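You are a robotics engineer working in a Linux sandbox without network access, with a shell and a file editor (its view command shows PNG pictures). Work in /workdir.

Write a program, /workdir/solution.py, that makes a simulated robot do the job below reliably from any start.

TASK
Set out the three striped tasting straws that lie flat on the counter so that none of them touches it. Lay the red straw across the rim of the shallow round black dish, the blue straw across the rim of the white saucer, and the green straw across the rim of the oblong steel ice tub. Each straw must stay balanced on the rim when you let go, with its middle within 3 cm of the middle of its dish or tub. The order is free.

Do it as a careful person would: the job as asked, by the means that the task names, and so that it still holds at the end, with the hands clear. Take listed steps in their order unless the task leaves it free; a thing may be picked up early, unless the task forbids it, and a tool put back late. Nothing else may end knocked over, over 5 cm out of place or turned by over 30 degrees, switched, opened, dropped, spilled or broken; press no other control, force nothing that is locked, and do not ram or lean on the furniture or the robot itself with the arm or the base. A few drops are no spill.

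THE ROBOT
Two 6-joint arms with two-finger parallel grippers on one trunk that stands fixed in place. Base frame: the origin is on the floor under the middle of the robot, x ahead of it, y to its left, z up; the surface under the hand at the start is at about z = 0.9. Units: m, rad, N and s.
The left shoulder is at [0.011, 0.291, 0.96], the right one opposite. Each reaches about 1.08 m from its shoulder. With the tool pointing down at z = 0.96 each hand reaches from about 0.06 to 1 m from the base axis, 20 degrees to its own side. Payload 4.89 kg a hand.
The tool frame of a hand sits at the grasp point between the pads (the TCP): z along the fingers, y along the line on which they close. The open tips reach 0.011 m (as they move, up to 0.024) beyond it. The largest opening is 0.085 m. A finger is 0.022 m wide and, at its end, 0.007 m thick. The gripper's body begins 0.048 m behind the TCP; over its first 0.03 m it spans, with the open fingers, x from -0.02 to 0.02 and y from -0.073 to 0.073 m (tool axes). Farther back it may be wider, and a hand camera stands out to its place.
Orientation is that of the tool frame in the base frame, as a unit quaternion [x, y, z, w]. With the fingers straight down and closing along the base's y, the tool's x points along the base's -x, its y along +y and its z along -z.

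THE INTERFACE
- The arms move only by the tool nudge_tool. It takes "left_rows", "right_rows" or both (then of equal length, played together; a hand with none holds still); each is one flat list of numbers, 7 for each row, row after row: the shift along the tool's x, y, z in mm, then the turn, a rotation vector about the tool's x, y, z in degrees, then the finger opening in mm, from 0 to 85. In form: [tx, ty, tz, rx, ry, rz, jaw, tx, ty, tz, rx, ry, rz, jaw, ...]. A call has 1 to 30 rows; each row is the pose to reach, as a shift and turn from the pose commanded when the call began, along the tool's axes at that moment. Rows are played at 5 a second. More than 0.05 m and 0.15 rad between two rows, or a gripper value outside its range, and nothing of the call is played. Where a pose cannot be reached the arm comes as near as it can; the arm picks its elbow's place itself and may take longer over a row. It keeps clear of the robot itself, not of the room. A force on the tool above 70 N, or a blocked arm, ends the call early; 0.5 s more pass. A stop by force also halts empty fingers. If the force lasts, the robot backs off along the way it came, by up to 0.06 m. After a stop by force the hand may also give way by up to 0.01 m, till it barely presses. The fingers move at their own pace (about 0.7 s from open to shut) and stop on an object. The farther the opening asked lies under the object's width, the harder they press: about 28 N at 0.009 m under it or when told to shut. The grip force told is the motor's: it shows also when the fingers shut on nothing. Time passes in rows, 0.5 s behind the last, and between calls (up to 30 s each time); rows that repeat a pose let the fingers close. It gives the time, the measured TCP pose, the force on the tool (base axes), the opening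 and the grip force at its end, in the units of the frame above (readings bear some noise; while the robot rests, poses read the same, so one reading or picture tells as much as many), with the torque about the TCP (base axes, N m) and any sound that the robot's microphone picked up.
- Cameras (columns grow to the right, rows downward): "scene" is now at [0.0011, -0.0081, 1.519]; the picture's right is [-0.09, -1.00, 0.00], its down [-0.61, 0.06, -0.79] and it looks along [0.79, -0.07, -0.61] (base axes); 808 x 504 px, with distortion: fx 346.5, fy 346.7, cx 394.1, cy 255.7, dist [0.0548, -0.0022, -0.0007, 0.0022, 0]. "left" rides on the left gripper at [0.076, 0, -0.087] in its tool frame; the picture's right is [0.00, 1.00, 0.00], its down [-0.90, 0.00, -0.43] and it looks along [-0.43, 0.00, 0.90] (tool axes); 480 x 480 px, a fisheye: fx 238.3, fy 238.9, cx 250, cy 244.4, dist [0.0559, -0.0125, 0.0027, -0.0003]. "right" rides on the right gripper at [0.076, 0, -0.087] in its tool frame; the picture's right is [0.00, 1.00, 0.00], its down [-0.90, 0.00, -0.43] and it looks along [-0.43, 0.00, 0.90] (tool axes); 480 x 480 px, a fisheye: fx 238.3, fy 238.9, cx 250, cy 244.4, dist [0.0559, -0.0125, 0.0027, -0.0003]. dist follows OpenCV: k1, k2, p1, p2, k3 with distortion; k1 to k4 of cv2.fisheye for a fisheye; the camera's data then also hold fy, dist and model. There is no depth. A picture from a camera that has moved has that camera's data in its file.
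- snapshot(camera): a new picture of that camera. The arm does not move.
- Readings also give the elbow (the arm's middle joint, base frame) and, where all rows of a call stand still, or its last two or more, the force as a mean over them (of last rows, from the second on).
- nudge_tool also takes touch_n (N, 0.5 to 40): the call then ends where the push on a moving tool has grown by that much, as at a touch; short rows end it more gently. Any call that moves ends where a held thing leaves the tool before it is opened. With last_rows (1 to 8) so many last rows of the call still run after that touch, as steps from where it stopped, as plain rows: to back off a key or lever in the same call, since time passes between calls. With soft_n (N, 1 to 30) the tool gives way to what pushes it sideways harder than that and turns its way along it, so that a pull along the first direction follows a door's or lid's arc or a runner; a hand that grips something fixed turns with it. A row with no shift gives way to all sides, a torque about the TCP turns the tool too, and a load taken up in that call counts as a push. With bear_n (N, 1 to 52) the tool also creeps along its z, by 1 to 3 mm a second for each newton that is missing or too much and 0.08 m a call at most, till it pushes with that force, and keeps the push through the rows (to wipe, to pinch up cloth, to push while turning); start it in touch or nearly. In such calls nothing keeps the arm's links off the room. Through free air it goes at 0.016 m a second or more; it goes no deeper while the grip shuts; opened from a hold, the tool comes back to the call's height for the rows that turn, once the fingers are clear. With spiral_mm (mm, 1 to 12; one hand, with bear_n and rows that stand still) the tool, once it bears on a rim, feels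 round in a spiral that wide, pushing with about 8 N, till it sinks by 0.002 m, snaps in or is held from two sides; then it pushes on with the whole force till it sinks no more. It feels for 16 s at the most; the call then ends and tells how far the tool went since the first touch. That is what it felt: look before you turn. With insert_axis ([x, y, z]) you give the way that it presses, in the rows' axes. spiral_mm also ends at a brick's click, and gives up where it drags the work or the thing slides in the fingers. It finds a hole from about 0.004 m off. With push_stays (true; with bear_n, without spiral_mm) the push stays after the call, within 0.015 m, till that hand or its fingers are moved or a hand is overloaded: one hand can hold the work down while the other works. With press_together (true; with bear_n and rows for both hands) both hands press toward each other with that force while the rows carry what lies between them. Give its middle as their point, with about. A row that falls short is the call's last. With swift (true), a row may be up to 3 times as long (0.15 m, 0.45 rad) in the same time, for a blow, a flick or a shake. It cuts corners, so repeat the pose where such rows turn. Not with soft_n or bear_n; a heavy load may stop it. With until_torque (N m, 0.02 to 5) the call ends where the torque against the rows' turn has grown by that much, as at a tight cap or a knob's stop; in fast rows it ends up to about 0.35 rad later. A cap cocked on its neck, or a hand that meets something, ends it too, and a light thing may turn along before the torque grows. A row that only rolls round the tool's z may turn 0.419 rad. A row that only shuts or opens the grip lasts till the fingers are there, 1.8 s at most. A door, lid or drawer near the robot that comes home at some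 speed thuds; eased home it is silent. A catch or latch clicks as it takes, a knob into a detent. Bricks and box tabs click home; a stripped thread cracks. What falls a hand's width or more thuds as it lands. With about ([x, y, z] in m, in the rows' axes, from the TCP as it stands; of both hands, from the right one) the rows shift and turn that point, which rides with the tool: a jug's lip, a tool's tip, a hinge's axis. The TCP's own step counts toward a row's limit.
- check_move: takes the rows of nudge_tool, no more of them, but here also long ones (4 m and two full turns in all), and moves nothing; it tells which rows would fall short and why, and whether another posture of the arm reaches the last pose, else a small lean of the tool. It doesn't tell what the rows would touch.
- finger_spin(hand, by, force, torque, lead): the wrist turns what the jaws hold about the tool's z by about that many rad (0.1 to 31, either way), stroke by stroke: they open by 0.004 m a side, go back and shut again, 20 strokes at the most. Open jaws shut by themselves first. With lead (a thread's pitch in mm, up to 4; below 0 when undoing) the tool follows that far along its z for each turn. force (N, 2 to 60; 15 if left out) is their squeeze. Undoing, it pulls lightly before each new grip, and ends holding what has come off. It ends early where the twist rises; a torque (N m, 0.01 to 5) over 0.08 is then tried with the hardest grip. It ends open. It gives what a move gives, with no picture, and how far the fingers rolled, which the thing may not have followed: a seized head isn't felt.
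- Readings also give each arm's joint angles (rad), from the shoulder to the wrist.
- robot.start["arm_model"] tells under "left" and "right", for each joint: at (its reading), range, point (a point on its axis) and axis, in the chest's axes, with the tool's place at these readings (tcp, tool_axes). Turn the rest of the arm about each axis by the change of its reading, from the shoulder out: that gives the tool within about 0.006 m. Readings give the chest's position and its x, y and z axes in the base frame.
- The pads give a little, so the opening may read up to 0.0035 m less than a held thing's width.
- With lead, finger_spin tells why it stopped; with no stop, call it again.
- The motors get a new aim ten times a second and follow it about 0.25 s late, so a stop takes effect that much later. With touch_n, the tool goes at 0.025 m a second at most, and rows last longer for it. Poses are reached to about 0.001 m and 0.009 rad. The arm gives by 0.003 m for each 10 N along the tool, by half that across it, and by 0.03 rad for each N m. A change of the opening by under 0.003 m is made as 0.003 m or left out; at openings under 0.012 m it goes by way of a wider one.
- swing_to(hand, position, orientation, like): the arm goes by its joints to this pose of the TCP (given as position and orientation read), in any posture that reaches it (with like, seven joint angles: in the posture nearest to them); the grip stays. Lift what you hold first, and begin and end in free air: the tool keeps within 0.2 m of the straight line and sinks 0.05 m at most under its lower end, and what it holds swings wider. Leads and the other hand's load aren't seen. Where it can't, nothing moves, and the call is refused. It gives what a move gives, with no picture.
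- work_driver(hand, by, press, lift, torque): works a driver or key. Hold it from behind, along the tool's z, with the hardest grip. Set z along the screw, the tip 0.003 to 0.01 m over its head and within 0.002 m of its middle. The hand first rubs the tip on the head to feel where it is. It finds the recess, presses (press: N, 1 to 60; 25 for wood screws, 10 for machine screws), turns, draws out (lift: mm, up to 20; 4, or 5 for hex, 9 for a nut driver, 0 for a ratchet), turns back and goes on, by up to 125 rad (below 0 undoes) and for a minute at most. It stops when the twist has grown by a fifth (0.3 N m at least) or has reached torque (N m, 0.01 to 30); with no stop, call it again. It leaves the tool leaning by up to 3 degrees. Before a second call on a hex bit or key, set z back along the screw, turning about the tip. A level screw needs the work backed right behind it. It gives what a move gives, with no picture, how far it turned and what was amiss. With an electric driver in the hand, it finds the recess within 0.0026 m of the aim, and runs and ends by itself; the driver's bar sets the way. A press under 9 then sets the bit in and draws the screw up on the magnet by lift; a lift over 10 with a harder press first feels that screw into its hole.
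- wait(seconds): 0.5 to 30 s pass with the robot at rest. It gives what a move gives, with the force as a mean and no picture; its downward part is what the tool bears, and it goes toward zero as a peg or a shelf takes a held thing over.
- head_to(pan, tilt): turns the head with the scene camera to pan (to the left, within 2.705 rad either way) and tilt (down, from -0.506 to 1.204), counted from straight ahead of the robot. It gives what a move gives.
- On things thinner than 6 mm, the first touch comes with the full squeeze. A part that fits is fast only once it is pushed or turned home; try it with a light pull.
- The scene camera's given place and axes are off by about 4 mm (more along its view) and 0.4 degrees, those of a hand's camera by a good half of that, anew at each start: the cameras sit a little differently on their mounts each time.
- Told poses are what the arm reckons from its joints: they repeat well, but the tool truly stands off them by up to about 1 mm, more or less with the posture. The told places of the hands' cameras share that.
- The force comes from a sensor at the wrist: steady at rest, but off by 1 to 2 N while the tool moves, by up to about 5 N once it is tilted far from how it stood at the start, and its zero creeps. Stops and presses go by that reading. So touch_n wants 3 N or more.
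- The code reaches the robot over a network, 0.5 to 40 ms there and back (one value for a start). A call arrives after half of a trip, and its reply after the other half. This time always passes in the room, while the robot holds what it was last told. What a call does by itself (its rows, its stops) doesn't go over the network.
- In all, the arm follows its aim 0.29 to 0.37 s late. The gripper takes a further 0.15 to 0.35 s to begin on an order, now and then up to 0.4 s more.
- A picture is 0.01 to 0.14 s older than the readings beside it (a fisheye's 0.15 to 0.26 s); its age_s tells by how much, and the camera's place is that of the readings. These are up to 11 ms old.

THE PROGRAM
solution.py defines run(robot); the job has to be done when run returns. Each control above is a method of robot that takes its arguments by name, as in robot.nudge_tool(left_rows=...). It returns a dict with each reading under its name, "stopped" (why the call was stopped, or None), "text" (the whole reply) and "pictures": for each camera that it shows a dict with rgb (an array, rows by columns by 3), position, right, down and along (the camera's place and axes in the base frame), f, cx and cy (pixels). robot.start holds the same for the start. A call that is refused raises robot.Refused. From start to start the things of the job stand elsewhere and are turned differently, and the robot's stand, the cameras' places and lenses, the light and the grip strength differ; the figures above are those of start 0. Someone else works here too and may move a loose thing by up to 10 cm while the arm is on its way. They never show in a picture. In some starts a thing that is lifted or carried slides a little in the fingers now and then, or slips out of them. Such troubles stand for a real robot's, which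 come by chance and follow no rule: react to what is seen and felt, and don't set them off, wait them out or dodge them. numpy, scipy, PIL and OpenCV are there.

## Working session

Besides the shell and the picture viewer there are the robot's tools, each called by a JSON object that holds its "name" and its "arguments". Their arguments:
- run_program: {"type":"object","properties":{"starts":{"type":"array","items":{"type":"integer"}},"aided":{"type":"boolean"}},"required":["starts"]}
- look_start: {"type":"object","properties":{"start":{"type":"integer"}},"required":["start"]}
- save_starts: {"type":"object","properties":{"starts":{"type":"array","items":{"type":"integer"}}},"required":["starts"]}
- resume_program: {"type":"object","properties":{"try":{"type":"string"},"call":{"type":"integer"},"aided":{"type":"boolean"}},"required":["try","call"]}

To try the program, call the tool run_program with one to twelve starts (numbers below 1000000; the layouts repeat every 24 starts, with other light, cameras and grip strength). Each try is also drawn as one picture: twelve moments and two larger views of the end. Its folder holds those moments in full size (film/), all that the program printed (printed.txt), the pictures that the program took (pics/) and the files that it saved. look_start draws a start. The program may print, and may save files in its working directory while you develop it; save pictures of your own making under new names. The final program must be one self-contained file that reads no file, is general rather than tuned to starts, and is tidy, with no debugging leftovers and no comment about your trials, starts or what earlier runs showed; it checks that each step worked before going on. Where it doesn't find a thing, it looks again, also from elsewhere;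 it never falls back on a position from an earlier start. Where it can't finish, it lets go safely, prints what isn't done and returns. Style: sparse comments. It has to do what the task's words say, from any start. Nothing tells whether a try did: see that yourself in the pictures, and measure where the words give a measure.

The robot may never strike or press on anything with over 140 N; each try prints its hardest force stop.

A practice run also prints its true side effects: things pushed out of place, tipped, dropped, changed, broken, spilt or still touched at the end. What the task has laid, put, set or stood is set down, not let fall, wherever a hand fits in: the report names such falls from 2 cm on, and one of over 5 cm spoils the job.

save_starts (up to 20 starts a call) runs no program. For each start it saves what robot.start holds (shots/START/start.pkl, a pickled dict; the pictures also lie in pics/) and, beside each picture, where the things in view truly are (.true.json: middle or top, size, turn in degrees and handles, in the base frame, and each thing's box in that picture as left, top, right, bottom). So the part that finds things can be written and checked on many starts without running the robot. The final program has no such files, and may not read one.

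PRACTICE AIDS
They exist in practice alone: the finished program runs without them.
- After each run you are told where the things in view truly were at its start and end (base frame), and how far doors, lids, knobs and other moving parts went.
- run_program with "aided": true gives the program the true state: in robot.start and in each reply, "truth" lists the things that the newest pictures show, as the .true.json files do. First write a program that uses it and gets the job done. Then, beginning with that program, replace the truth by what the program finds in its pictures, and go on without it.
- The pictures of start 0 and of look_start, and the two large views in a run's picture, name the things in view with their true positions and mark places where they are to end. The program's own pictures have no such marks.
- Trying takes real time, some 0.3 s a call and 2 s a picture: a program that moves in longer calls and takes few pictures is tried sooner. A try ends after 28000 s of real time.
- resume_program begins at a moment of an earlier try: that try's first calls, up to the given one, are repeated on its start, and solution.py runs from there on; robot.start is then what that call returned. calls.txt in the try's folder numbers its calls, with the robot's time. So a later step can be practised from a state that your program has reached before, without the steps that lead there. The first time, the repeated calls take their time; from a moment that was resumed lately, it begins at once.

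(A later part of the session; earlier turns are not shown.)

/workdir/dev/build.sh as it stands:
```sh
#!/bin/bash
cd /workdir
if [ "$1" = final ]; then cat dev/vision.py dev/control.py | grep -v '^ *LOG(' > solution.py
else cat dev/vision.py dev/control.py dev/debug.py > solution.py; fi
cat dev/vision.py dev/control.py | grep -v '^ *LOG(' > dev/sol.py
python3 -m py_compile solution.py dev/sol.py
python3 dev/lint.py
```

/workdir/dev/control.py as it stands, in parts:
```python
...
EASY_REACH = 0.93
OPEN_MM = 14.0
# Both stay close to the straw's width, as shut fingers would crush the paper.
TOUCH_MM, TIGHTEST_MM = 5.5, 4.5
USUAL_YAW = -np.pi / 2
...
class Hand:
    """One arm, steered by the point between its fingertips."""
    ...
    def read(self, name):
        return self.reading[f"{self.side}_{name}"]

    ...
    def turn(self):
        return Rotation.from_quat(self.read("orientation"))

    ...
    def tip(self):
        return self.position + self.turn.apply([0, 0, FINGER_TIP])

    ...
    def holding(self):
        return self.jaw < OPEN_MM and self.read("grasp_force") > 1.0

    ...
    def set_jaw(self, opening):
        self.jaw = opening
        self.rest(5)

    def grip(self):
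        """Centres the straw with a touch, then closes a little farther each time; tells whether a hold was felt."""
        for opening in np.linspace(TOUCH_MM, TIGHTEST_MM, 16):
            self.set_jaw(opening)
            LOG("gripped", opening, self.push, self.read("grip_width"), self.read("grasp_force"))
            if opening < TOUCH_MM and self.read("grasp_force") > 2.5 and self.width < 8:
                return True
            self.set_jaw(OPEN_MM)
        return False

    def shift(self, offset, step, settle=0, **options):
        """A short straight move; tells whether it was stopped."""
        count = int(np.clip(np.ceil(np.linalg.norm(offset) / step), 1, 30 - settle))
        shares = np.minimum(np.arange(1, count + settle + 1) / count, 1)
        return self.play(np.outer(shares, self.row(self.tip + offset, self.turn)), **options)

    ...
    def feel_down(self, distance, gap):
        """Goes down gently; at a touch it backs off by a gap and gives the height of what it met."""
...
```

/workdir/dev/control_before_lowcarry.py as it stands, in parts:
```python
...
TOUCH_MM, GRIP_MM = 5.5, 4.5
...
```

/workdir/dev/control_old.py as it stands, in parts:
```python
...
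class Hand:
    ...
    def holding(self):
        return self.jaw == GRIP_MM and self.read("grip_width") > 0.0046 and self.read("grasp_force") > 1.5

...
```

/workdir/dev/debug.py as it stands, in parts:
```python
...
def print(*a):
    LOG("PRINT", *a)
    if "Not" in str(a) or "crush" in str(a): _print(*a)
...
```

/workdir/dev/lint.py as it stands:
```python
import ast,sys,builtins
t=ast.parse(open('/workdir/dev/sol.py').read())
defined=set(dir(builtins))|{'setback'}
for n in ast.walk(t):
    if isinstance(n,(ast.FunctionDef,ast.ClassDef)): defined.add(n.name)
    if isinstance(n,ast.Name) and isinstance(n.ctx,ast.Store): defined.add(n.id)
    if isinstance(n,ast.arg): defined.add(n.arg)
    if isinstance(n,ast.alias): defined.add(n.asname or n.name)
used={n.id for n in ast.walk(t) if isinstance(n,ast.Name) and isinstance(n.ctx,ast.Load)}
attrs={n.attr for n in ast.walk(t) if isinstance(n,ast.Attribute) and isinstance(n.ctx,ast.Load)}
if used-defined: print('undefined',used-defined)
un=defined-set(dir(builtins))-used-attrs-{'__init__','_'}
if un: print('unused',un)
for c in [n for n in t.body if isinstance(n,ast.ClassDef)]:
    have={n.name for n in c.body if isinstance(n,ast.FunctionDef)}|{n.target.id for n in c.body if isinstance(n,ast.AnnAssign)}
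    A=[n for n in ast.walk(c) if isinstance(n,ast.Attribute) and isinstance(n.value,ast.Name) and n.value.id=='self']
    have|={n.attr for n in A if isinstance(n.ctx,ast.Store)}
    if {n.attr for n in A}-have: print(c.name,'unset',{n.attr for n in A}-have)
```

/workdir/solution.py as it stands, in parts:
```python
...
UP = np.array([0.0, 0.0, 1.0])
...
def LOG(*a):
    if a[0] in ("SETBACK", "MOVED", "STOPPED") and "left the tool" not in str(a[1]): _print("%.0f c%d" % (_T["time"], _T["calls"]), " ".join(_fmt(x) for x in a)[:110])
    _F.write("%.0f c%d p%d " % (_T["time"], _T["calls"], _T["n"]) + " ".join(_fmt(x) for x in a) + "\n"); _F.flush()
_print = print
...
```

```bash
cd /workdir && python3 - <<'EOF'
s = open('dev/control.py').read()
a, b = s.index("    def grip(self):"), s.index("    def shift(self, offset")
s = s[:a] + '''    def grip(self):
        """Centres the straw with a touch, then pinches it gently; tells whether a hold is felt."""
        self.set_jaw(TOUCH_MM)
        for enough in np.linspace(3.5, 2.0, 16):
            self.set_jaw(AJAR_MM)
            self.set_jaw(GRIP_MM)
            LOG("gripped", GRIP_MM, self.push, self.read("grip_width"), self.read("grasp_force"))
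            if self.read("grasp_force") > enough and self.width < 8:
                return True
        self.set_jaw(OPEN_MM)
        return False

''' + s[b:]
def sub(old, new):
    global s
    assert s.count(old) == 1, old
    s = s.replace(old, new)
sub("OPEN_MM = 14.0\n", "OPEN_MM, AJAR_MM = 14.0, 9.5\n")
sub("# Both stay close to the straw's width, as shut fingers would crush the paper.\nTOUCH_MM, TIGHTEST_MM = 5.5, 4.5",
    "# Less than a millimetre under the straw's width: any tighter, and the jaws may crush the paper.\nTOUCH_MM, GRIP_MM = 5.5, 5.15")
sub("return self.jaw < OPEN_MM and self.read", "return self.jaw == GRIP_MM and self.read")
open('dev/control.py', 'w').write(s)
EOF
grep -n "OPEN_MM\|holding" dev/control.py | cut -c1-150
cat > dev/exp_ladder.py <<'EOF'

_plain_grip = Hand.grip
def _grip(self):
    rng = np.random.default_rng(int(self.tip[0] * 1e6))
    res = []
    for n in range(45):
        ok = _plain_grip(self)
        f0, w0 = self.read("grasp_force"), self.width
        if f0 > 12 or w0 < 4.6: _print("crushed"); break
        with suppress(Setback):
            self.shift(0.004 * UP, 0.003, settle=2)
        res.append((ok, f0, self.read("grasp_force")))
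        LOG("LADDER", *res[-1], w0, self.width)
        with suppress(Setback):
            self.shift(-0.0037 * UP, 0.002)
        self.set_jaw(OPEN_MM)
        self.shift(0.008 * UP + self.turn.apply([0, rng.uniform(0, 0.0012) * (-1) ** n, 0]), 0.004)
        self.feel_down(0.013, 0.0002)
    r = np.array(res, float); g = r[r[:, 0] > 0]
    _print("held %d/%d; force %.1f..%.1f; lifted %.1f..%.1f; lost %d" % (len(g), len(r), g[:, 1].min(), g[:, 1].max(), g[:, 2].min(), g[:, 2].max(), (g[:, 2] < 1).sum()))
    raise SystemExit
Hand.grip = _grip
EOF
dev/build.sh && cat dev/exp_ladder.py >> solution.py && python3 -m py_compile solution.py
```

```text
23:OPEN_MM, AJAR_MM = 14.0, 9.5
80:    def holding(self):
96:        held = self.holding
99:        if held and not self.holding:
119:        self.set_jaw(OPEN_MM)
173:        if self.jaw == OPEN_MM:
184:    half_width = OPEN_MM / 2000 + np.interp(height, *FINGER_PROFILE)
197:            room = min(outside, OPEN_MM / 2000 - abs(v))
225:        self.hand.set_jaw(OPEN_MM)
330:            shift = np.clip(abs(butt @ side) - (OPEN_MM + 7) / 2000, -0.002, 0.003) * np.sign(butt @ side)
383:        if not hand.holding:
476:        hand.set_jaw(OPEN_MM)
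484:        if hand.holding and not hand.shift((COUNTER_Z + 0.008 - hand.tip[2]) * UP, 0.003, touch_n=3):
492:            if hand.holding:
494:        if hand.jaw < OPEN_MM:
496:            hand.set_jaw(OPEN_MM)
```

{"name": "run_program", "arguments": {"starts": [4,11,13,18,19,38,101,343], "aided": true}}

```text
start 4: the program ran to its end; ended at 915 s after 512 calls; force stops 0; side effects: none; picture: runs/034_start4/film.png
truly, at the start (base frame, m): paper straw middle [0.548, -0.149, 0.903], turned -90.0 degrees; rimming dish middle [0.798, 0.077, 0.913], turned -66.0 degrees; paper straw middle [0.608, -0.09, 0.903], turned -90.0 degrees; saucer middle [0.75, -0.128, 0.91], turned 107.0 degrees; paper straw middle [0.492, 0.104, 0.903], turned -90.0 degrees; ice tub middle [0.591, 0.223, 0.925], turned -60.0 degrees; ice cube middle [0.552, 0.251, 0.917], turned -61.0 degrees; ice cube middle [0.574, 0.213, 0.917], turned -50.0 degrees; ice cube middle [0.587, 0.271, 0.917], turned -52.0 degrees; ice cube middle [0.608, 0.233, 0.917], turned -57.0 degrees; ice cube middle [0.595, 0.175, 0.917], turned -74.0 degrees; ice cube middle [0.63, 0.195, 0.917], turned -73.0 degrees; sugar sachet middle [0.72, 0.265, 0.939]; sweetener sachet middle [0.728, 0.265, 0.94]; sugar sachet middle [0.719, 0.312, 0.936]; sugar sachet middle [0.727, 0.312, 0.936]
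truly, at the end (base frame, m): paper straw middle [0.551, -0.147, 0.903], turned -90.0 degrees; rimming dish middle [0.798, 0.077, 0.913], turned -66.0 degrees; paper straw middle [0.608, -0.09, 0.903], turned -90.0 degrees; saucer middle [0.75, -0.128, 0.91], turned 107.0 degrees; paper straw middle [0.492, 0.104, 0.903], turned -90.0 degrees; ice tub middle [0.591, 0.223, 0.925], turned -60.0 degrees; top counter drawer middle [0.647, -0.031, 0.761], slid to 0.0 (shut 0.0, open 0.4); sponge middle [0.61, -0.4, 0.916]; ice cube middle [0.595, 0.175, 0.917], turned -74.0 degrees; ice cube middle [0.63, 0.195, 0.917], turned -73.0 degrees; ice cube middle [0.574, 0.213, 0.917], turned -50.0 degrees; stemless glass middle [0.566, 0.87, 0.959], turned -43.0 degrees; stemless glass middle [0.642, 0.702, 0.959], turned 67.0 degrees; stemless glass middle [0.64, 0.61, 0.959], turned -58.0 degrees; stemless glass middle [0.638, 0.787, 0.959], turned -168.0 degrees; ice cube middle [0.608, 0.233, 0.917], turned -57.0 degrees
truly, parts that move: kitchen scale tare button slides from 0 (shut) to 2 (open) mm: -0 at the start, -0 to -0 on the way, -0 at the end; top counter drawer slides from 0 (shut) to 400 (open) mm: 0 at the start, 0 to 0 on the way, 0 at the end
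held 45/45; force 3.5..5.9; lifted 3.2..5.6; lost 0

start 11: the program ran to its end; ended at 3024 s after 1592 calls; force stops 0; side effects: none; picture: runs/034_start11/film.png
truly, at the start (base frame, m): paper straw middle [0.484, -0.117, 0.903], turned -90.0 degrees; rimming dish middle [0.831, 0.069, 0.913], turned -163.0 degrees; paper straw middle [0.512, -0.132, 0.903], turned -90.0 degrees; saucer middle [0.757, -0.261, 0.91], turned 134.0 degrees; paper straw middle [0.592, -0.268, 0.903], turned -90.0 degrees; ice tub middle [0.523, 0.143, 0.925], turned 153.0 degrees; sponge middle [0.61, -0.45, 0.916]; ice cube middle [0.475, 0.145, 0.917], turned 141.0 degrees; ice cube middle [0.514, 0.125, 0.917], turned 156.0 degrees; ice cube middle [0.493, 0.181, 0.917], turned 139.0 degrees; ice cube middle [0.532, 0.161, 0.917], turned 163.0 degrees; ice cube middle [0.553, 0.105, 0.917], turned 161.0 degrees; ice cube middle [0.571, 0.141, 0.917], turned 153.0 degrees; kitchen scale tare button middle [0.764, -0.565, 0.919], slid to -0.0 (shut 0.0, open 0.002); coaster middle [0.6, -0.63, 0.909], turned -70.0 degrees; coaster middle [0.6, -0.63, 0.903], turned -90.0 degrees
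truly, at the end (base frame, m): paper straw middle [0.483, -0.117, 0.903], turned -90.0 degrees; rimming dish middle [0.831, 0.069, 0.913], turned -163.0 degrees; paper straw middle [0.512, -0.132, 0.903], turned -90.0 degrees; saucer middle [0.757, -0.261, 0.91], turned 134.0 degrees; paper straw middle [0.592, -0.268, 0.903], turned -90.0 degrees; ice tub middle [0.523, 0.143, 0.925], turned 153.0 degrees; ice cube middle [0.553, 0.105, 0.917], turned 161.0 degrees; top counter drawer middle [0.647, -0.081, 0.761], slid to 0.0 (shut 0.0, open 0.4); ice cube middle [0.514, 0.125, 0.917], turned 156.0 degrees; ice cube middle [0.475, 0.145, 0.917], turned 141.0 degrees; ice cube middle [0.571, 0.141, 0.917], turned 153.0 degrees; ice cube middle [0.532, 0.161, 0.917], turned 163.0 degrees; ice cube middle [0.493, 0.181, 0.917], turned 139.0 degrees; stemless glass middle [0.566, 0.82, 0.959], turned -43.0 degrees; sponge middle [0.61, -0.45, 0.916]; stemless glass middle [0.638, 0.737, 0.959], turned -168.0 degrees
truly, parts that move: kitchen scale tare button slides from 0 (shut) to 2 (open) mm: -0 at the start, -0 to -0 on the way, -0 at the end; top counter drawer slides from 0 (shut) to 400 (open) mm: 0 at the start, 0 to 0 on the way, 0 at the end
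held 25/45; force 2.1..3.4; lifted 1.0..3.4; lost 0

start 13: the program ran to its end; ended at 1477 s after 764 calls; force stops 0; side effects: none; picture: runs/034_start13/film.png
truly, at the start (base frame, m): paper straw middle [0.504, -0.057, 0.903], turned -90.0 degrees; rimming dish middle [0.777, -0.008, 0.913], turned -22.0 degrees; paper straw middle [0.626, -0.036, 0.903], turned -90.0 degrees; saucer middle [0.682, -0.288, 0.91], turned -179.0 degrees; paper straw middle [0.525, -0.246, 0.903], turned -90.0 degrees; ice tub middle [0.576, 0.179, 0.925], turned 7.0 degrees; sponge middle [0.61, -0.5, 0.916]; ice cube middle [0.535, 0.154, 0.917], turned 7.0 degrees; ice cube middle [0.53, 0.194, 0.917], turned 15.0 degrees; ice cube middle [0.578, 0.159, 0.917], turned 17.0 degrees; ice cube middle [0.574, 0.199, 0.917], turned 10.0 degrees; ice cube middle [0.622, 0.164, 0.917], turned -7.0 degrees; ice cube middle [0.617, 0.204, 0.917], turned -6.0 degrees; kitchen scale tare button middle [0.764, -0.615, 0.919], slid to -0.0 (shut 0.0, open 0.002); sugar sachet middle [0.72, 0.165, 0.939]; sweetener sachet middle [0.728, 0.165, 0.94]
truly, at the end (base frame, m): paper straw middle [0.507, -0.056, 0.903], turned -90.0 degrees; rimming dish middle [0.777, -0.008, 0.913], turned -22.0 degrees; paper straw middle [0.626, -0.036, 0.903], turned -90.0 degrees; saucer middle [0.682, -0.288, 0.91], turned -179.0 degrees; paper straw middle [0.525, -0.246, 0.903], turned -90.0 degrees; ice tub middle [0.576, 0.179, 0.925], turned 7.0 degrees; ice cube middle [0.535, 0.154, 0.917], turned 7.0 degrees; top counter drawer middle [0.647, -0.131, 0.761], slid to 0.0 (shut 0.0, open 0.4); ice cube middle [0.578, 0.159, 0.917], turned 17.0 degrees;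 ice cube middle [0.622, 0.164, 0.917], turned -7.0 degrees; ice cube middle [0.53, 0.194, 0.917], turned 15.0 degrees; ice cube middle [0.574, 0.199, 0.917], turned 10.0 degrees; ice cube middle [0.617, 0.204, 0.917], turned -6.0 degrees; sugar sachet middle [0.72, 0.165, 0.939]; sweetener sachet middle [0.728, 0.165, 0.94]; stemless glass middle [0.566, 0.77, 0.959], turned -43.0 degrees
truly, parts that move: kitchen scale tare button slides from 0 (shut) to 2 (open) mm: -0 at the start, -0 to -0 on the way, -0 at the end; top counter drawer slides from 0 (shut) to 400 (open) mm: 0 at the start, 0 to 0 on the way, 0 at the end
held 45/45; force 2.8..4.8; lifted 2.6..4.8; lost 0

start 18: the program ran to its end; ended at 1282 s after 669 calls; force stops 0; side effects: none; picture: runs/034_start18/film.png
truly, at the start (base frame, m): paper straw middle [0.462, -0.006, 0.903], turned -90.0 degrees; rimming dish middle [0.705, 0.006, 0.913], turned -83.0 degrees; paper straw middle [0.529, 0.023, 0.903], turned -90.0 degrees; saucer middle [0.601, -0.236, 0.91], turned 16.0 degrees; paper straw middle [0.437, -0.161, 0.903], turned -90.0 degrees; ice tub middle [0.469, 0.247, 0.925], turned -90.0 degrees; ice cube middle [0.489, 0.203, 0.917], turned -103.0 degrees; ice cube middle [0.489, 0.247, 0.917], turned -87.0 degrees; ice cube middle [0.449, 0.203, 0.917], turned -104.0 degrees; sugar sachet middle [0.67, 0.215, 0.939]; ice cube middle [0.449, 0.247, 0.917], turned -80.0 degrees; sweetener sachet middle [0.678, 0.215, 0.94]; ice cube middle [0.489, 0.291, 0.917], turned -82.0 degrees; sugar sachet middle [0.669, 0.262, 0.936]; ice cube middle [0.449, 0.291, 0.917], turned -90.0 degrees; sugar sachet middle [0.678, 0.262, 0.936]
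truly, at the end (base frame, m): paper straw middle [0.465, -0.004, 0.903], turned -90.0 degrees; rimming dish middle [0.705, 0.006, 0.913], turned -83.0 degrees; paper straw middle [0.529, 0.023, 0.903], turned -90.0 degrees; saucer middle [0.601, -0.236, 0.91], turned 16.0 degrees; paper straw middle [0.437, -0.161, 0.903], turned -90.0 degrees; ice tub middle [0.469, 0.247, 0.925], turned -90.0 degrees; ice cube middle [0.449, 0.203, 0.917], turned -104.0 degrees; ice cube middle [0.489, 0.203, 0.917], turned -103.0 degrees; top counter drawer middle [0.597, -0.081, 0.761], slid to 0.0 (shut 0.0, open 0.4); ice cube middle [0.449, 0.247, 0.917], turned -80.0 degrees; ice cube middle [0.489, 0.247, 0.917], turned -87.0 degrees; ice cube middle [0.449, 0.291, 0.917], turned -90.0 degrees; ice cube middle [0.489, 0.291, 0.917], turned -82.0 degrees; sugar sachet middle [0.67, 0.215, 0.939]; sweetener sachet middle [0.678, 0.215, 0.94]; stemless glass middle [0.516, 0.82, 0.959], turned -43.0 degrees
truly, parts that move: kitchen scale tare button slides from 0 (shut) to 2 (open) mm: -0 at the start, -0 to -0 on the way, -0 at the end; top counter drawer slides from 0 (shut) to 400 (open) mm: 0 at the start, 0 to 0 on the way, 0 at the end
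held 45/45; force 3.3..5.4; lifted 3.0..5.3; lost 0

start 19: the program ran to its end; ended at 1291 s after 688 calls; force stops 0; side effects: none; picture: runs/034_start19/film.png
truly, at the start (base frame, m): paper straw middle [0.517, -0.167, 0.903], turned -90.0 degrees; rimming dish middle [0.809, 0.003, 0.913], turned 145.0 degrees; paper straw middle [0.487, -0.088, 0.903], turned -90.0 degrees; saucer middle [0.679, -0.25, 0.91], turned 48.0 degrees; paper straw middle [0.555, 0.059, 0.903], turned -90.0 degrees; ice tub middle [0.491, 0.258, 0.925], turned 131.0 degrees; ice cube middle [0.505, 0.212, 0.917], turned 139.0 degrees; ice cube middle [0.535, 0.238, 0.917], turned 131.0 degrees; ice cube middle [0.476, 0.245, 0.917], turned 134.0 degrees; ice cube middle [0.506, 0.271, 0.917], turned 142.0 degrees; sugar sachet middle [0.67, 0.215, 0.939]; sweetener sachet middle [0.678, 0.215, 0.94]; ice cube middle [0.447, 0.278, 0.917], turned 119.0 degrees; ice cube middle [0.477, 0.304, 0.917], turned 117.0 degrees; sugar sachet middle [0.669, 0.262, 0.936]; sugar sachet middle [0.678, 0.262, 0.936]
truly, at the end (base frame, m): paper straw middle [0.519, -0.166, 0.903], turned -90.0 degrees; rimming dish middle [0.809, 0.003, 0.913], turned 145.0 degrees; paper straw middle [0.487, -0.088, 0.903], turned -90.0 degrees; saucer middle [0.679, -0.25, 0.91], turned 48.0 degrees; paper straw middle [0.555, 0.059, 0.903], turned -90.0 degrees; ice tub middle [0.491, 0.258, 0.925], turned 131.0 degrees; top counter drawer middle [0.597, -0.081, 0.761], slid to 0.0 (shut 0.0, open 0.4); sponge middle [0.56, -0.45, 0.916]; stemless glass middle [0.516, 0.82, 0.959], turned -43.0 degrees; stemless glass middle [0.593, 0.651, 0.959], turned 67.0 degrees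; stemless glass middle [0.588, 0.737, 0.959], turned -168.0 degrees; stemless glass middle [0.59, 0.56, 0.959], turned -58.0 degrees; stemless glass middle [0.6, 0.832, 0.959], turned 4.0 degrees; ice cube middle [0.505, 0.212, 0.917], turned 139.0 degrees; stemless glass middle [0.595, 0.473, 0.959], turned 177.0 degrees; stemless glass middle [0.676, 0.654, 0.959], turned 114.0 degrees
truly, parts that move: top counter drawer slides from 0 (shut) to 400 (open) mm: 0 at the start, 0 to 0 on the way, 0 at the end; kitchen scale tare button slides from 0 (shut) to 2 (open) mm: -0 at the start, -0 to -0 on the way, -0 at the end
held 45/45; force 2.8..4.7; lifted 2.5..4.8; lost 0

start 38: the program ran to its end; ended at 1004 s after 547 calls; force stops 0; side effects: none; picture: runs/034_start38/film.png
truly, at the start (base frame, m): paper straw middle [0.492, 0.082, 0.903], turned -90.0 degrees; rimming dish middle [0.854, 0.116, 0.913], turned 165.0 degrees; paper straw middle [0.553, 0.031, 0.903], turned -90.0 degrees; saucer middle [0.768, -0.152, 0.91], turned -109.0 degrees; paper straw middle [0.638, -0.214, 0.903], turned -90.0 degrees; ice tub middle [0.591, 0.229, 0.925], turned -174.0 degrees; ice cube middle [0.545, 0.244, 0.917], turned 172.0 degrees; ice cube middle [0.589, 0.249, 0.917], turned -164.0 degrees; ice cube middle [0.549, 0.205, 0.917], turned 173.0 degrees; ice cube middle [0.593, 0.209, 0.917], turned -171.0 degrees; ice cube middle [0.633, 0.253, 0.917], turned -174.0 degrees; ice cube middle [0.637, 0.213, 0.917], turned -166.0 degrees; sugar sachet middle [0.72, 0.265, 0.939]; sweetener sachet middle [0.728, 0.265, 0.94]; sugar sachet middle [0.719, 0.312, 0.936]; sugar sachet middle [0.728, 0.312, 0.936]
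truly, at the end (base frame, m): paper straw middle [0.49, 0.081, 0.903], turned -90.0 degrees; rimming dish middle [0.854, 0.116, 0.913], turned 165.0 degrees; paper straw middle [0.553, 0.031, 0.903], turned -90.0 degrees; saucer middle [0.768, -0.152, 0.91], turned -109.0 degrees; paper straw middle [0.638, -0.214, 0.903], turned -90.0 degrees; ice tub middle [0.591, 0.229, 0.925], turned -174.0 degrees; ice cube middle [0.549, 0.205, 0.917], turned 173.0 degrees; ice cube middle [0.593, 0.209, 0.917], turned -171.0 degrees; ice cube middle [0.545, 0.244, 0.917], turned 172.0 degrees; ice cube middle [0.589, 0.249, 0.917], turned -164.0 degrees; ice cube middle [0.637, 0.213, 0.917], turned -166.0 degrees; ice cube middle [0.633, 0.253, 0.917], turned -174.0 degrees; top counter drawer middle [0.647, -0.031, 0.761], slid to 0.0 (shut 0.0, open 0.4); sugar sachet middle [0.72, 0.265, 0.939]; sweetener sachet middle [0.728, 0.265, 0.94]; sugar sachet middle [0.719, 0.312, 0.936]
truly, parts that move: kitchen scale tare button slides from 0 (shut) to 2 (open) mm: -0 at the start, -0 to -0 on the way, -0 at the end; top counter drawer slides from 0 (shut) to 400 (open) mm: 0 at the start, 0 to 0 on the way, 0 at the end
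held 45/45; force 3.1..6.2; lifted 3.2..6.3; lost 0

start 101: the program ran to its end; ended at 958 s after 528 calls; force stops 0; side effects: none; picture: runs/034_start101/film.png
truly, at the start (base frame, m): paper straw middle [0.62, -0.066, 0.903], turned -90.0 degrees; rimming dish middle [0.868, -0.062, 0.913], turned -79.0 degrees; paper straw middle [0.498, -0.121, 0.903], turned -90.0 degrees; saucer middle [0.866, -0.266, 0.91], turned -149.0 degrees; paper straw middle [0.648, -0.302, 0.903], turned -90.0 degrees; ice tub middle [0.515, 0.163, 0.925], turned 101.0 degrees; ice cube middle [0.504, 0.116, 0.917], turned 109.0 degrees; ice cube middle [0.495, 0.159, 0.917], turned 105.0 degrees; ice cube middle [0.543, 0.124, 0.917], turned 101.0 degrees; ice cube middle [0.535, 0.167, 0.917], turned 112.0 degrees; ice cube middle [0.487, 0.202, 0.917], turned 89.0 degrees; ice cube middle [0.526, 0.21, 0.917], turned 87.0 degrees; sugar sachet middle [0.72, 0.165, 0.939]; sponge middle [0.61, -0.5, 0.916]; sweetener sachet middle [0.728, 0.165, 0.94]; sugar sachet middle [0.719, 0.212, 0.936]
truly, at the end (base frame, m): paper straw middle [0.621, -0.066, 0.903], turned -90.0 degrees; rimming dish middle [0.868, -0.062, 0.913], turned -79.0 degrees; paper straw middle [0.498, -0.121, 0.903], turned -90.0 degrees; saucer middle [0.866, -0.266, 0.91], turned -149.0 degrees; paper straw middle [0.648, -0.302, 0.903], turned -90.0 degrees; ice tub middle [0.515, 0.163, 0.925], turned 101.0 degrees; top counter drawer middle [0.647, -0.131, 0.761], slid to 0.0 (shut 0.0, open 0.4); ice cube middle [0.543, 0.124, 0.917], turned 101.0 degrees; ice cube middle [0.504, 0.116, 0.917], turned 109.0 degrees; ice cube middle [0.535, 0.167, 0.917],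 turned 112.0 degrees; sugar sachet middle [0.72, 0.165, 0.939]; sweetener sachet middle [0.728, 0.165, 0.94]; ice cube middle [0.495, 0.159, 0.917], turned 105.0 degrees; sweetener sachet middle [0.793, 0.165, 0.949]; ice cube middle [0.526, 0.21, 0.917], turned 87.0 degrees; sugar sachet middle [0.719, 0.212, 0.936]
truly, parts that move: kitchen scale tare button slides from 0 (shut) to 2 (open) mm: -0 at the start, -0 to -0 on the way, -0 at the end; top counter drawer slides from 0 (shut) to 400 (open) mm: 0 at the start, 0 to 0 on the way, 0 at the end
held 45/45; force 3.7..6.6; lifted 3.1..6.1; lost 0

start 343: the program ran to its end; ended at 1004 s after 534 calls; force stops 0; side effects: none; picture: runs/034_start343/film.png
truly, at the start (base frame, m): paper straw middle [0.486, -0.103, 0.903], turned -90.0 degrees; rimming dish middle [0.755, 0.025, 0.913], turned -110.0 degrees; paper straw middle [0.567, -0.107, 0.903], turned -90.0 degrees; saucer middle [0.932, -0.203, 0.91], turned 142.0 degrees; paper straw middle [0.602, -0.139, 0.903], turned -90.0 degrees; ice tub middle [0.535, 0.272, 0.925], turned 147.0 degrees; ice cube middle [0.524, 0.255, 0.917], turned 150.0 degrees; ice cube middle [0.561, 0.231, 0.917], turned 155.0 degrees; ice cube middle [0.487, 0.279, 0.917], turned 135.0 degrees; ice cube middle [0.546, 0.289, 0.917], turned 157.0 degrees; ice cube middle [0.583, 0.265, 0.917], turned 147.0 degrees; sponge middle [0.61, -0.4, 0.916]; ice cube middle [0.509, 0.313, 0.917], turned 133.0 degrees; sugar sachet middle [0.72, 0.265, 0.939]; sweetener sachet middle [0.728, 0.265, 0.94]; sugar sachet middle [0.719, 0.312, 0.936]
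truly, at the end (base frame, m): paper straw middle [0.486, -0.103, 0.903], turned -90.0 degrees; rimming dish middle [0.755, 0.025, 0.913], turned -110.0 degrees; paper straw middle [0.568, -0.106, 0.903], turned -90.0 degrees; paper straw middle [0.602, -0.139, 0.903], turned -90.0 degrees; ice tub middle [0.535, 0.272, 0.925], turned 147.0 degrees; top counter drawer middle [0.647, -0.031, 0.761], slid to 0.0 (shut 0.0, open 0.4); sponge middle [0.61, -0.4, 0.916]; ice cube middle [0.561, 0.231, 0.917], turned 155.0 degrees; ice cube middle [0.524, 0.255, 0.917], turned 150.0 degrees; stemless glass middle [0.566, 0.87, 0.959], turned -43.0 degrees; stemless glass middle [0.643, 0.701, 0.959], turned 67.0 degrees; ice cube middle [0.583, 0.265, 0.917], turned 147.0 degrees; stemless glass middle [0.64, 0.61, 0.959], turned -58.0 degrees; stemless glass middle [0.638, 0.787, 0.959], turned -168.0 degrees; ice cube middle [0.487, 0.279, 0.917], turned 135.0 degrees; ice cube middle [0.546, 0.289, 0.917], turned 157.0 degrees
truly, parts that move: kitchen scale tare button slides from 0 (shut) to 2 (open) mm: -0 at the start, -0 to -0 on the way, -0 at the end; top counter drawer slides from 0 (shut) to 400 (open) mm: 0 at the start, 0 to 0 on the way, 0 at the end
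held 45/45; force 3.4..6.2; lifted 2.8..6.8; lost 0
```

```bash
cd /workdir && python3 - <<'EOF'
import glob, numpy as np
for d in sorted(glob.glob("runs/034_*")):
    L = [l.split() for l in open(d + "/log.txt")]
    g = np.array([(1000 * float(x[6]), float(x[7]), float(x[5])) for x in L if x[3] == "gripped"])
    print(d[14:], len(g), "push %.1f" % g[:, 2].mean(), {round(w, 1): (int((g[:, 0] == w).sum()), round(g[g[:, 0] == w, 1].mean(), 1), g[g[:, 0] == w, 1].max()) for w in np.unique(g[:, 0])}.__repr__().replace("np.float64", ""))
    if d.endswith("t11"):
        print(" ".join("%.0f/%.1f" % (10 * w, f) for w, f, _ in g[:70]))
        print([(x[5][:3], x[6][:3]) for x in L if x[3] == "LADDER" and x[4] == "True"])
# grip forces of firm holds over all earlier starts
best = {}
for d in glob.glob("runs/*/log.txt"):
    s = d.split("start")[1].split("/")[0]
    for l in open(d):
        x = l.split()
        if len(x) == 8 and x[3] == "gripped":
            try:
                if 0.005 < float(x[6]) < 0.0054 and 1 < float(x[7]) < 12: best.setdefault(s, []).append(float(x[7]))
            except ValueError: pass
print(sorted((round(float(np.median(v)), 1), k) for k, v in best.items()))
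EOF
```

```text
101 96 push 0.8 {(5.3): (42, (5.1), (6.6)), (5.6): (34, (1.2), (4.1)), (5.9): (20, (0.1), (0.1))}
11 616 push 1.0 {(5.3): (11, (2.9), (3.4)), (5.7): (529, (1.1), (3.3)), (6.1): (76, (0.1), (0.2))}
57/0.0 57/1.3 57/0.1 57/1.6 57/0.1 57/1.4 57/1.0 61/0.0 57/1.8 57/0.0 57/2.6 57/2.1 57/1.5 61/0.1 57/0.1 57/2.8 57/0.0 57/2.1 61/0.1 57/1.1 57/1.8 57/2.0 61/0.0 57/0.0 57/0.1 57/2.0 57/1.9 57/0.1 57/1.1 57/0.1 57/2.0 57/2.2 57/0.1 57/0.4 57/0.5 57/0.0 57/2.9 57/2.7 57/0.0 57/0.0 57/0.1 61/0.0 61/0.2 61/0.0 57/0.1 57/2.6 57/1.3 57/1.4 57/0.0 57/1.1 57/0.5 57/0.5 57/0.8 57/2.2 57/0.2 57/1.0 57/2.3 57/0.0 57/1.6 61/0.1 57/2.3 61/0.0 57/2.6 57/2.1 57/0.4 57/0.0 61/0.0 57/1.8 61/0.1 57/1.9
[('2.6', '1.9'), ('2.9', '2.8'), ('2.6', '2.5'), ('2.2', '2.0'), ('3.3', '2.8'), ('2.6', '2.3'), ('2.4', '2.1'), ('2.5', '3.4'), ('2.1', '1.0'), ('2.5', '3.1'), ('2.5', '2.1'), ('2.2', '1.5'), ('2.5', '3.0'), ('2.5', '2.6'), ('2.9', '2.6'), ('2.7', '2.6'), ('2.5', '2.6'), ('3.4', '2.8'), ('3.3', '2.6'), ('2.3', '1.9'), ('3.0', '2.5'), ('3.3', '2.7'), ('2.9', '2.8'), ('2.6', '2.8'), ('2.7', '2.1')]
13 215 push -0.1 {(5.3): (52, (3.7), (4.8)), (5.6): (93, (1.4), (3.6)), (5.9): (70, (0.1), (0.3))}
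18 168 push 0.6 {(5.2): (60, (4.0), (5.4)), (5.6): (60, (1.3), (2.7)), (6.0): (48, (0.1), (0.2))}
19 176 push -0.1 {(5.1): (63, (3.6), (4.7)), (5.5): (63, (1.2), (2.7)), (5.9): (50, (0.1), (0.2))}
343 98 push -0.1 {(5.3): (54, (4.5), (6.2)), (5.6): (21, (0.7), (1.8)), (5.9): (23, (0.1), (0.2))}
38 104 push 0.3 {(5.1): (44, (4.9), (6.2)), (5.4): (42, (1.3), (3.2)), (6.1): (18, (0.1), (0.2))}
4 87 push -0.2 {(5.3): (48, (4.7), (5.9)), (5.6): (24, (1.5), (3.0)), (5.9): (15, (0.0), (0.1))}
[(3.0, '11'), (3.7, '16'), (3.8, '13'), (3.9, '222'), (4.1, '19'), (4.2, '14'), (4.3, '0'), (4.3, '18'), (5.0, '343'), (5.0, '38'), (5.0, '4'), (5.1, '12'), (5.3, '101'), (5.4, '5'), (5.4, '9'), (5.5, '8'), (5.6, '17'), (5.8, '7'), (5.9, '1'), (6.3, '3'), (6.6, '6'), (6.8, '15'), (7.0, '2'), (7.1, '10'), (7.5, '29')]
```

```bash
cd /workdir && cat > dev/exp_profile.py <<'EOF'

def _grip(self):
    def jaw(j):
        self.jaw = j; self.reading = self.robot.nudge_tool(right_rows=[0, 0, 0, 0, 0, 0, float(j)] * 5)
        return self.width, self.read("grasp_force")
    jaw(5.5)
    for c in (5.1, 5.04):
        for ops in ((8.5,), (9,), (9.5,), (10,), (14,), (9, 14)):
            seq = []
            for n in range(16):
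                jaw(ops[n % len(ops)]); w, f = jaw(c)
                seq.append("%.0f" % (f * 10))
                if f > 12 or w < 4.6:
                    LOG("PROFILE", c, ops, *seq); _print("crushed"); raise SystemExit
            LOG("PROFILE", str(c), str(ops), *seq)
    jaw(14)
    raise SystemExit
Hand.grip = _grip
EOF
dev/build.sh && cat dev/exp_profile.py >> solution.py && python3 -m py_compile solution.py
```

```text
(no output)
```

{"name": "run_program", "arguments": {"starts": [11,16], "aided": true}}

```text
start 11: the program ran to its end; ended at 790 s after 412 calls; force stops 0; side effects: none; picture: runs/035_start11/film.png
truly, at the start (base frame, m): paper straw middle [0.484, -0.117, 0.903], turned -90.0 degrees; rimming dish middle [0.831, 0.069, 0.913], turned -163.0 degrees; paper straw middle [0.512, -0.132, 0.903], turned -90.0 degrees; saucer middle [0.757, -0.261, 0.91], turned 134.0 degrees; paper straw middle [0.592, -0.268, 0.903], turned -90.0 degrees; ice tub middle [0.523, 0.143, 0.925], turned 153.0 degrees; sponge middle [0.61, -0.45, 0.916]; ice cube middle [0.475, 0.145, 0.917], turned 141.0 degrees; ice cube middle [0.514, 0.125, 0.917], turned 156.0 degrees; ice cube middle [0.493, 0.181, 0.917], turned 139.0 degrees; ice cube middle [0.532, 0.161, 0.917], turned 163.0 degrees; ice cube middle [0.553, 0.105, 0.917], turned 161.0 degrees; ice cube middle [0.571, 0.141, 0.917], turned 153.0 degrees; kitchen scale tare button middle [0.764, -0.565, 0.919], slid to -0.0 (shut 0.0, open 0.002); coaster middle [0.6, -0.63, 0.909], turned -70.0 degrees; coaster middle [0.6, -0.63, 0.903], turned -90.0 degrees
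truly, at the end (base frame, m): paper straw middle [0.484, -0.117, 0.903], turned -90.0 degrees; rimming dish middle [0.831, 0.069, 0.913], turned -163.0 degrees; paper straw middle [0.512, -0.132, 0.903], turned -90.0 degrees; saucer middle [0.757, -0.261, 0.91], turned 134.0 degrees; paper straw middle [0.592, -0.268, 0.903], turned -90.0 degrees; ice tub middle [0.523, 0.143, 0.925], turned 153.0 degrees; ice cube middle [0.553, 0.105, 0.917], turned 161.0 degrees; top counter drawer middle [0.647, -0.081, 0.761], slid to 0.0 (shut 0.0, open 0.4); ice cube middle [0.514, 0.125, 0.917], turned 156.0 degrees; ice cube middle [0.475, 0.145, 0.917], turned 141.0 degrees; ice cube middle [0.571, 0.141, 0.917], turned 153.0 degrees; ice cube middle [0.532, 0.161, 0.917], turned 163.0 degrees; ice cube middle [0.493, 0.181, 0.917], turned 139.0 degrees; stemless glass middle [0.566, 0.82, 0.959], turned -43.0 degrees; sponge middle [0.61, -0.45, 0.916]; stemless glass middle [0.638, 0.737, 0.959], turned -168.0 degrees
truly, parts that move: kitchen scale tare button slides from 0 (shut) to 2 (open) mm: -0 at the start, -0 to -0 on the way, -0 at the end; top counter drawer slides from 0 (shut) to 400 (open) mm: 0 at the start, 0 to 0 on the way, 0 at the end

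start 16: the program ran to its end; ended at 823 s after 413 calls; force stops 0; side effects: none; picture: runs/035_start16/film.png
truly, at the start (base frame, m): paper straw middle [0.554, -0.063, 0.903], turned -90.0 degrees; rimming dish middle [0.818, 0.079, 0.913], turned -15.0 degrees; paper straw middle [0.483, -0.114, 0.903], turned -90.0 degrees; saucer middle [0.901, -0.152, 0.91], turned -8.0 degrees; paper straw middle [0.66, 0.068, 0.903], turned -90.0 degrees; ice tub middle [0.496, 0.274, 0.925], turned 94.0 degrees; ice cube middle [0.519, 0.231, 0.917], turned 94.0 degrees; ice cube middle [0.479, 0.229, 0.917], turned 102.0 degrees; ice cube middle [0.516, 0.275, 0.917], turned 105.0 degrees; ice cube middle [0.476, 0.272, 0.917], turned 97.0 degrees; ice cube middle [0.513, 0.319, 0.917], turned 80.0 degrees; ice cube middle [0.473, 0.316, 0.917], turned 82.0 degrees; sugar sachet middle [0.72, 0.265, 0.939]; sweetener sachet middle [0.728, 0.265, 0.94]; sugar sachet middle [0.719, 0.312, 0.936]; sugar sachet middle [0.728, 0.312, 0.936]
truly, at the end (base frame, m): paper straw middle [0.554, -0.063, 0.903], turned -90.0 degrees; rimming dish middle [0.818, 0.079, 0.913], turned -15.0 degrees; paper straw middle [0.483, -0.114, 0.903], turned -91.0 degrees; saucer middle [0.901, -0.152, 0.91], turned -8.0 degrees; paper straw middle [0.66, 0.068, 0.903], turned -90.0 degrees; ice tub middle [0.496, 0.274, 0.925], turned 94.0 degrees; top counter drawer middle [0.647, -0.031, 0.761], slid to 0.0 (shut 0.0, open 0.4); sponge middle [0.61, -0.4, 0.916]; ice cube middle [0.479, 0.229, 0.917], turned 102.0 degrees; ice cube middle [0.519, 0.231, 0.917], turned 94.0 degrees; stemless glass middle [0.566, 0.87, 0.959], turned -43.0 degrees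; stemless glass middle [0.643, 0.701, 0.959], turned 67.0 degrees; stemless glass middle [0.64, 0.61, 0.959], turned -58.0 degrees; ice cube middle [0.476, 0.272, 0.917], turned 97.0 degrees; stemless glass middle [0.638, 0.787, 0.959], turned -168.0 degrees; ice cube middle [0.516, 0.275, 0.917], turned 105.0 degrees
truly, parts that move: kitchen scale tare button slides from 0 (shut) to 2 (open) mm: -0 at the start, -0 to -0 on the way, -0 at the end; top counter drawer slides from 0 (shut) to 400 (open) mm: 0 at the start, 0 to 0 on the way, 0 at the end
```

```bash
cd /workdir && for d in runs/035_*; do echo "== $d"; grep PROFILE $d/log.txt | cut -d' ' -f5- ; done
```

```text
== runs/035_start11
5.1 (8.5,) 7 0 12 14 2 21 1 1 0 31 11 1 30 0 0 12
5.1 (9,) 0 1 28 16 13 0 10 1 15 0 9 11 0 29 0 25
5.1 (9.5,) 0 9 22 13 23 0 8 0 14 10 16 11 1 25 10 12
5.1 (10,) 20 22 14 0 5 19 0 21 1 21 0 23 21 11 1 0
5.1 (14,) 1 1 2 5 1 2 28 1 0 31 0 2 28 2 0 27
5.1 (9, 14) 20 1 0 0 0 1 1 0 20 1 0 2 23 1 21 1
5.04 (8.5,) 1 0 16 0 17 30 0 9 30 0 32 0 22 37 20 0
5.04 (9,) 23 1 25 0 13 1 13 1 12 1 20 1 12 19 10 0
5.04 (9.5,) 6 1 4 20 3 11 0 13 1 7 21 0 19 0 17 0
5.04 (10,) 8 20 15 1 15 20 22 23 0 25 10 1 10 0 16 1
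5.04 (14,) 1 1 0 4 30 31 35 35 32 39 37 30 32 31 40 34
5.04 (9, 14) 0 1 27 32 24 34 0 0 10 37 1 1 26 32 9 32
== runs/035_start16
5.1 (8.5,) 31 39 0 33 41 2 23 42 1 36 36 0 0 1 22 1
5.1 (9,) 35 17 0 23 18 41 0 22 19 15 34 1 0 0 31 30
5.1 (9.5,) 0 26 19 14 1 0 0 17 32 41 1 6 17 1 1 20
5.1 (10,) 17 7 2 22 0 39 19 16 39 26 41 15 44 22 21 0
5.1 (14,) 12 1 0 42 0 1 2 36 1 0 1 37 1 2 0 37
5.1 (9, 14) 0 7 39 1 36 1 43 1 41 0 38 1 25 0 0 10
5.04 (8.5,) 37 40 38 43 38 38 43 0 19 41 40 46 39 38 37 40
5.04 (9,) 13 1 0 12 18 42 20 13 0 1 28 37 36 36 1 22
5.04 (9.5,) 35 3 17 24 37 1 4 36 41 26 36 17 13 40 18 2
5.04 (10,) 26 39 24 17 43 42 23 15 47 5 41 37 36 17 39 0
5.04 (14,) 13 0 45 1 0 40 0 43 0 41 0 49 2 46 1 38
5.04 (9, 14) 1 1 41 0 38 1 0 42 1 0 1 0 14 1 20 1
```

```bash
cd /workdir && python3 - <<'EOF'
s = open('dev/control.py').read()
a, b = s.index("    def grip(self):"), s.index("    def shift(self, offset")
s = s[:a] + '''    def grip(self):
        """Centres the straw with a touch, then pinches it gently until a hold is felt; tells whether it is held."""
        self.set_jaw(TOUCH_MM)
        for opening in [AJAR_MM] * 8 + [OPEN_MM] * 12:
            self.set_jaw(opening)
            self.set_jaw(GRIP_MM)
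            LOG("gripped", GRIP_MM, self.push, self.read("grip_width"), self.read("grasp_force"))
            if self.read("grasp_force") > 2.7 and self.width < 8:
                return True
        self.set_jaw(OPEN_MM)
        return False

''' + s[b:]
def sub(old, new):
    global s
    assert s.count(old) == 1, old
    s = s.replace(old, new)
sub("TOUCH_MM, GRIP_MM = 5.5, 5.15", "TOUCH_MM, GRIP_MM = 5.5, 5.05")
sub('self.read("grasp_force") > 1.0', 'self.read("grasp_force") > 0.8')
open('dev/control.py', 'w').write(s)
EOF
dev/build.sh final && cp solution.py dev/final_v4.py && diff dev/final_v3.py dev/final_v4.py; cat dev/exp_drop.py; dev/build.sh && cat dev/exp_drop.py >> solution.py && python3 -m py_compile solution.py
```

```text
368,370c368,370
< OPEN_MM = 14.0
< # Both stay close to the straw's width, as shut fingers would crush the paper.
< TOUCH_MM, GRIP_MM = 5.5, 4.5
---
> OPEN_MM, AJAR_MM = 14.0, 9.5
> # Less than a millimetre under the straw's width: any tighter, and the jaws may crush the paper.
> TOUCH_MM, GRIP_MM = 5.5, 5.05
426c426
<         return self.jaw < OPEN_MM and self.read("grasp_force") > 1.0
---
>         return self.jaw == GRIP_MM and self.read("grasp_force") > 0.8
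456,463c456,461
<         """Centres and takes the straw; tells whether it is held."""
<         # Every few closings the jaws stop late, which in a firm one crushes the paper.
<         # So light touches go on until a late one is just past.
<         late = False
<         for _ in range(14):
<             self.set_jaw(TOUCH_MM)
<             was_late, late = late, self.holding or self.width < 2000 * STRAW_RADIUS - 0.2
<             if was_late and self.read("grasp_force") > 3:
---
>         """Centres the straw with a touch, then pinches it gently until a hold is felt; tells whether it is held."""
>         self.set_jaw(TOUCH_MM)
>         for opening in [AJAR_MM] * 8 + [OPEN_MM] * 12:
>             self.set_jaw(opening)
>             self.set_jaw(GRIP_MM)
>             if self.read("grasp_force") > 2.7 and self.width < 8:
465,471c463,464
<             self.set_jaw(OPEN_MM)
<             if was_late and not late:
<                 break
<         self.set_jaw(GRIP_MM)
<         if not self.holding or self.width > 8:
<             self.set_jaw(OPEN_MM)
<         return self.holding
---
>         self.set_jaw(OPEN_MM)
>         return False

_set_down = Job.set_down
_done = {}
def _bad(self, colour, place, yaw, lean):
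    level = self.levelling(yaw, lean)
    if _done.get(colour, 0) >= 1:
        return _set_down(self, colour, place, yaw, lean)
    _done[colour] = _done.get(colour, 0) + 1
    rng = np.random.default_rng(int(abs(self.robot.start["right_position"][0]) * 1e4) + len(colour) + 7 * _done[colour])
    off = np.array([rng.choice([-1, 1]) * rng.uniform(0.03, 0.095), rng.uniform(-0.035, 0.035), 0])
    turn = Rotation.from_euler("Z", rng.uniform(-0.3, 0.3)) * level
    h = self.hand
    h.move(at_height(place + turn.apply(off), h.tip[2]), turn, 0.02)
    LOG("DROP", colour, off)
    h.set_jaw(OPEN_MM); h.jaw = 13.9
    raise Setback("test drop " + colour)
Job.set_down = _bad
```

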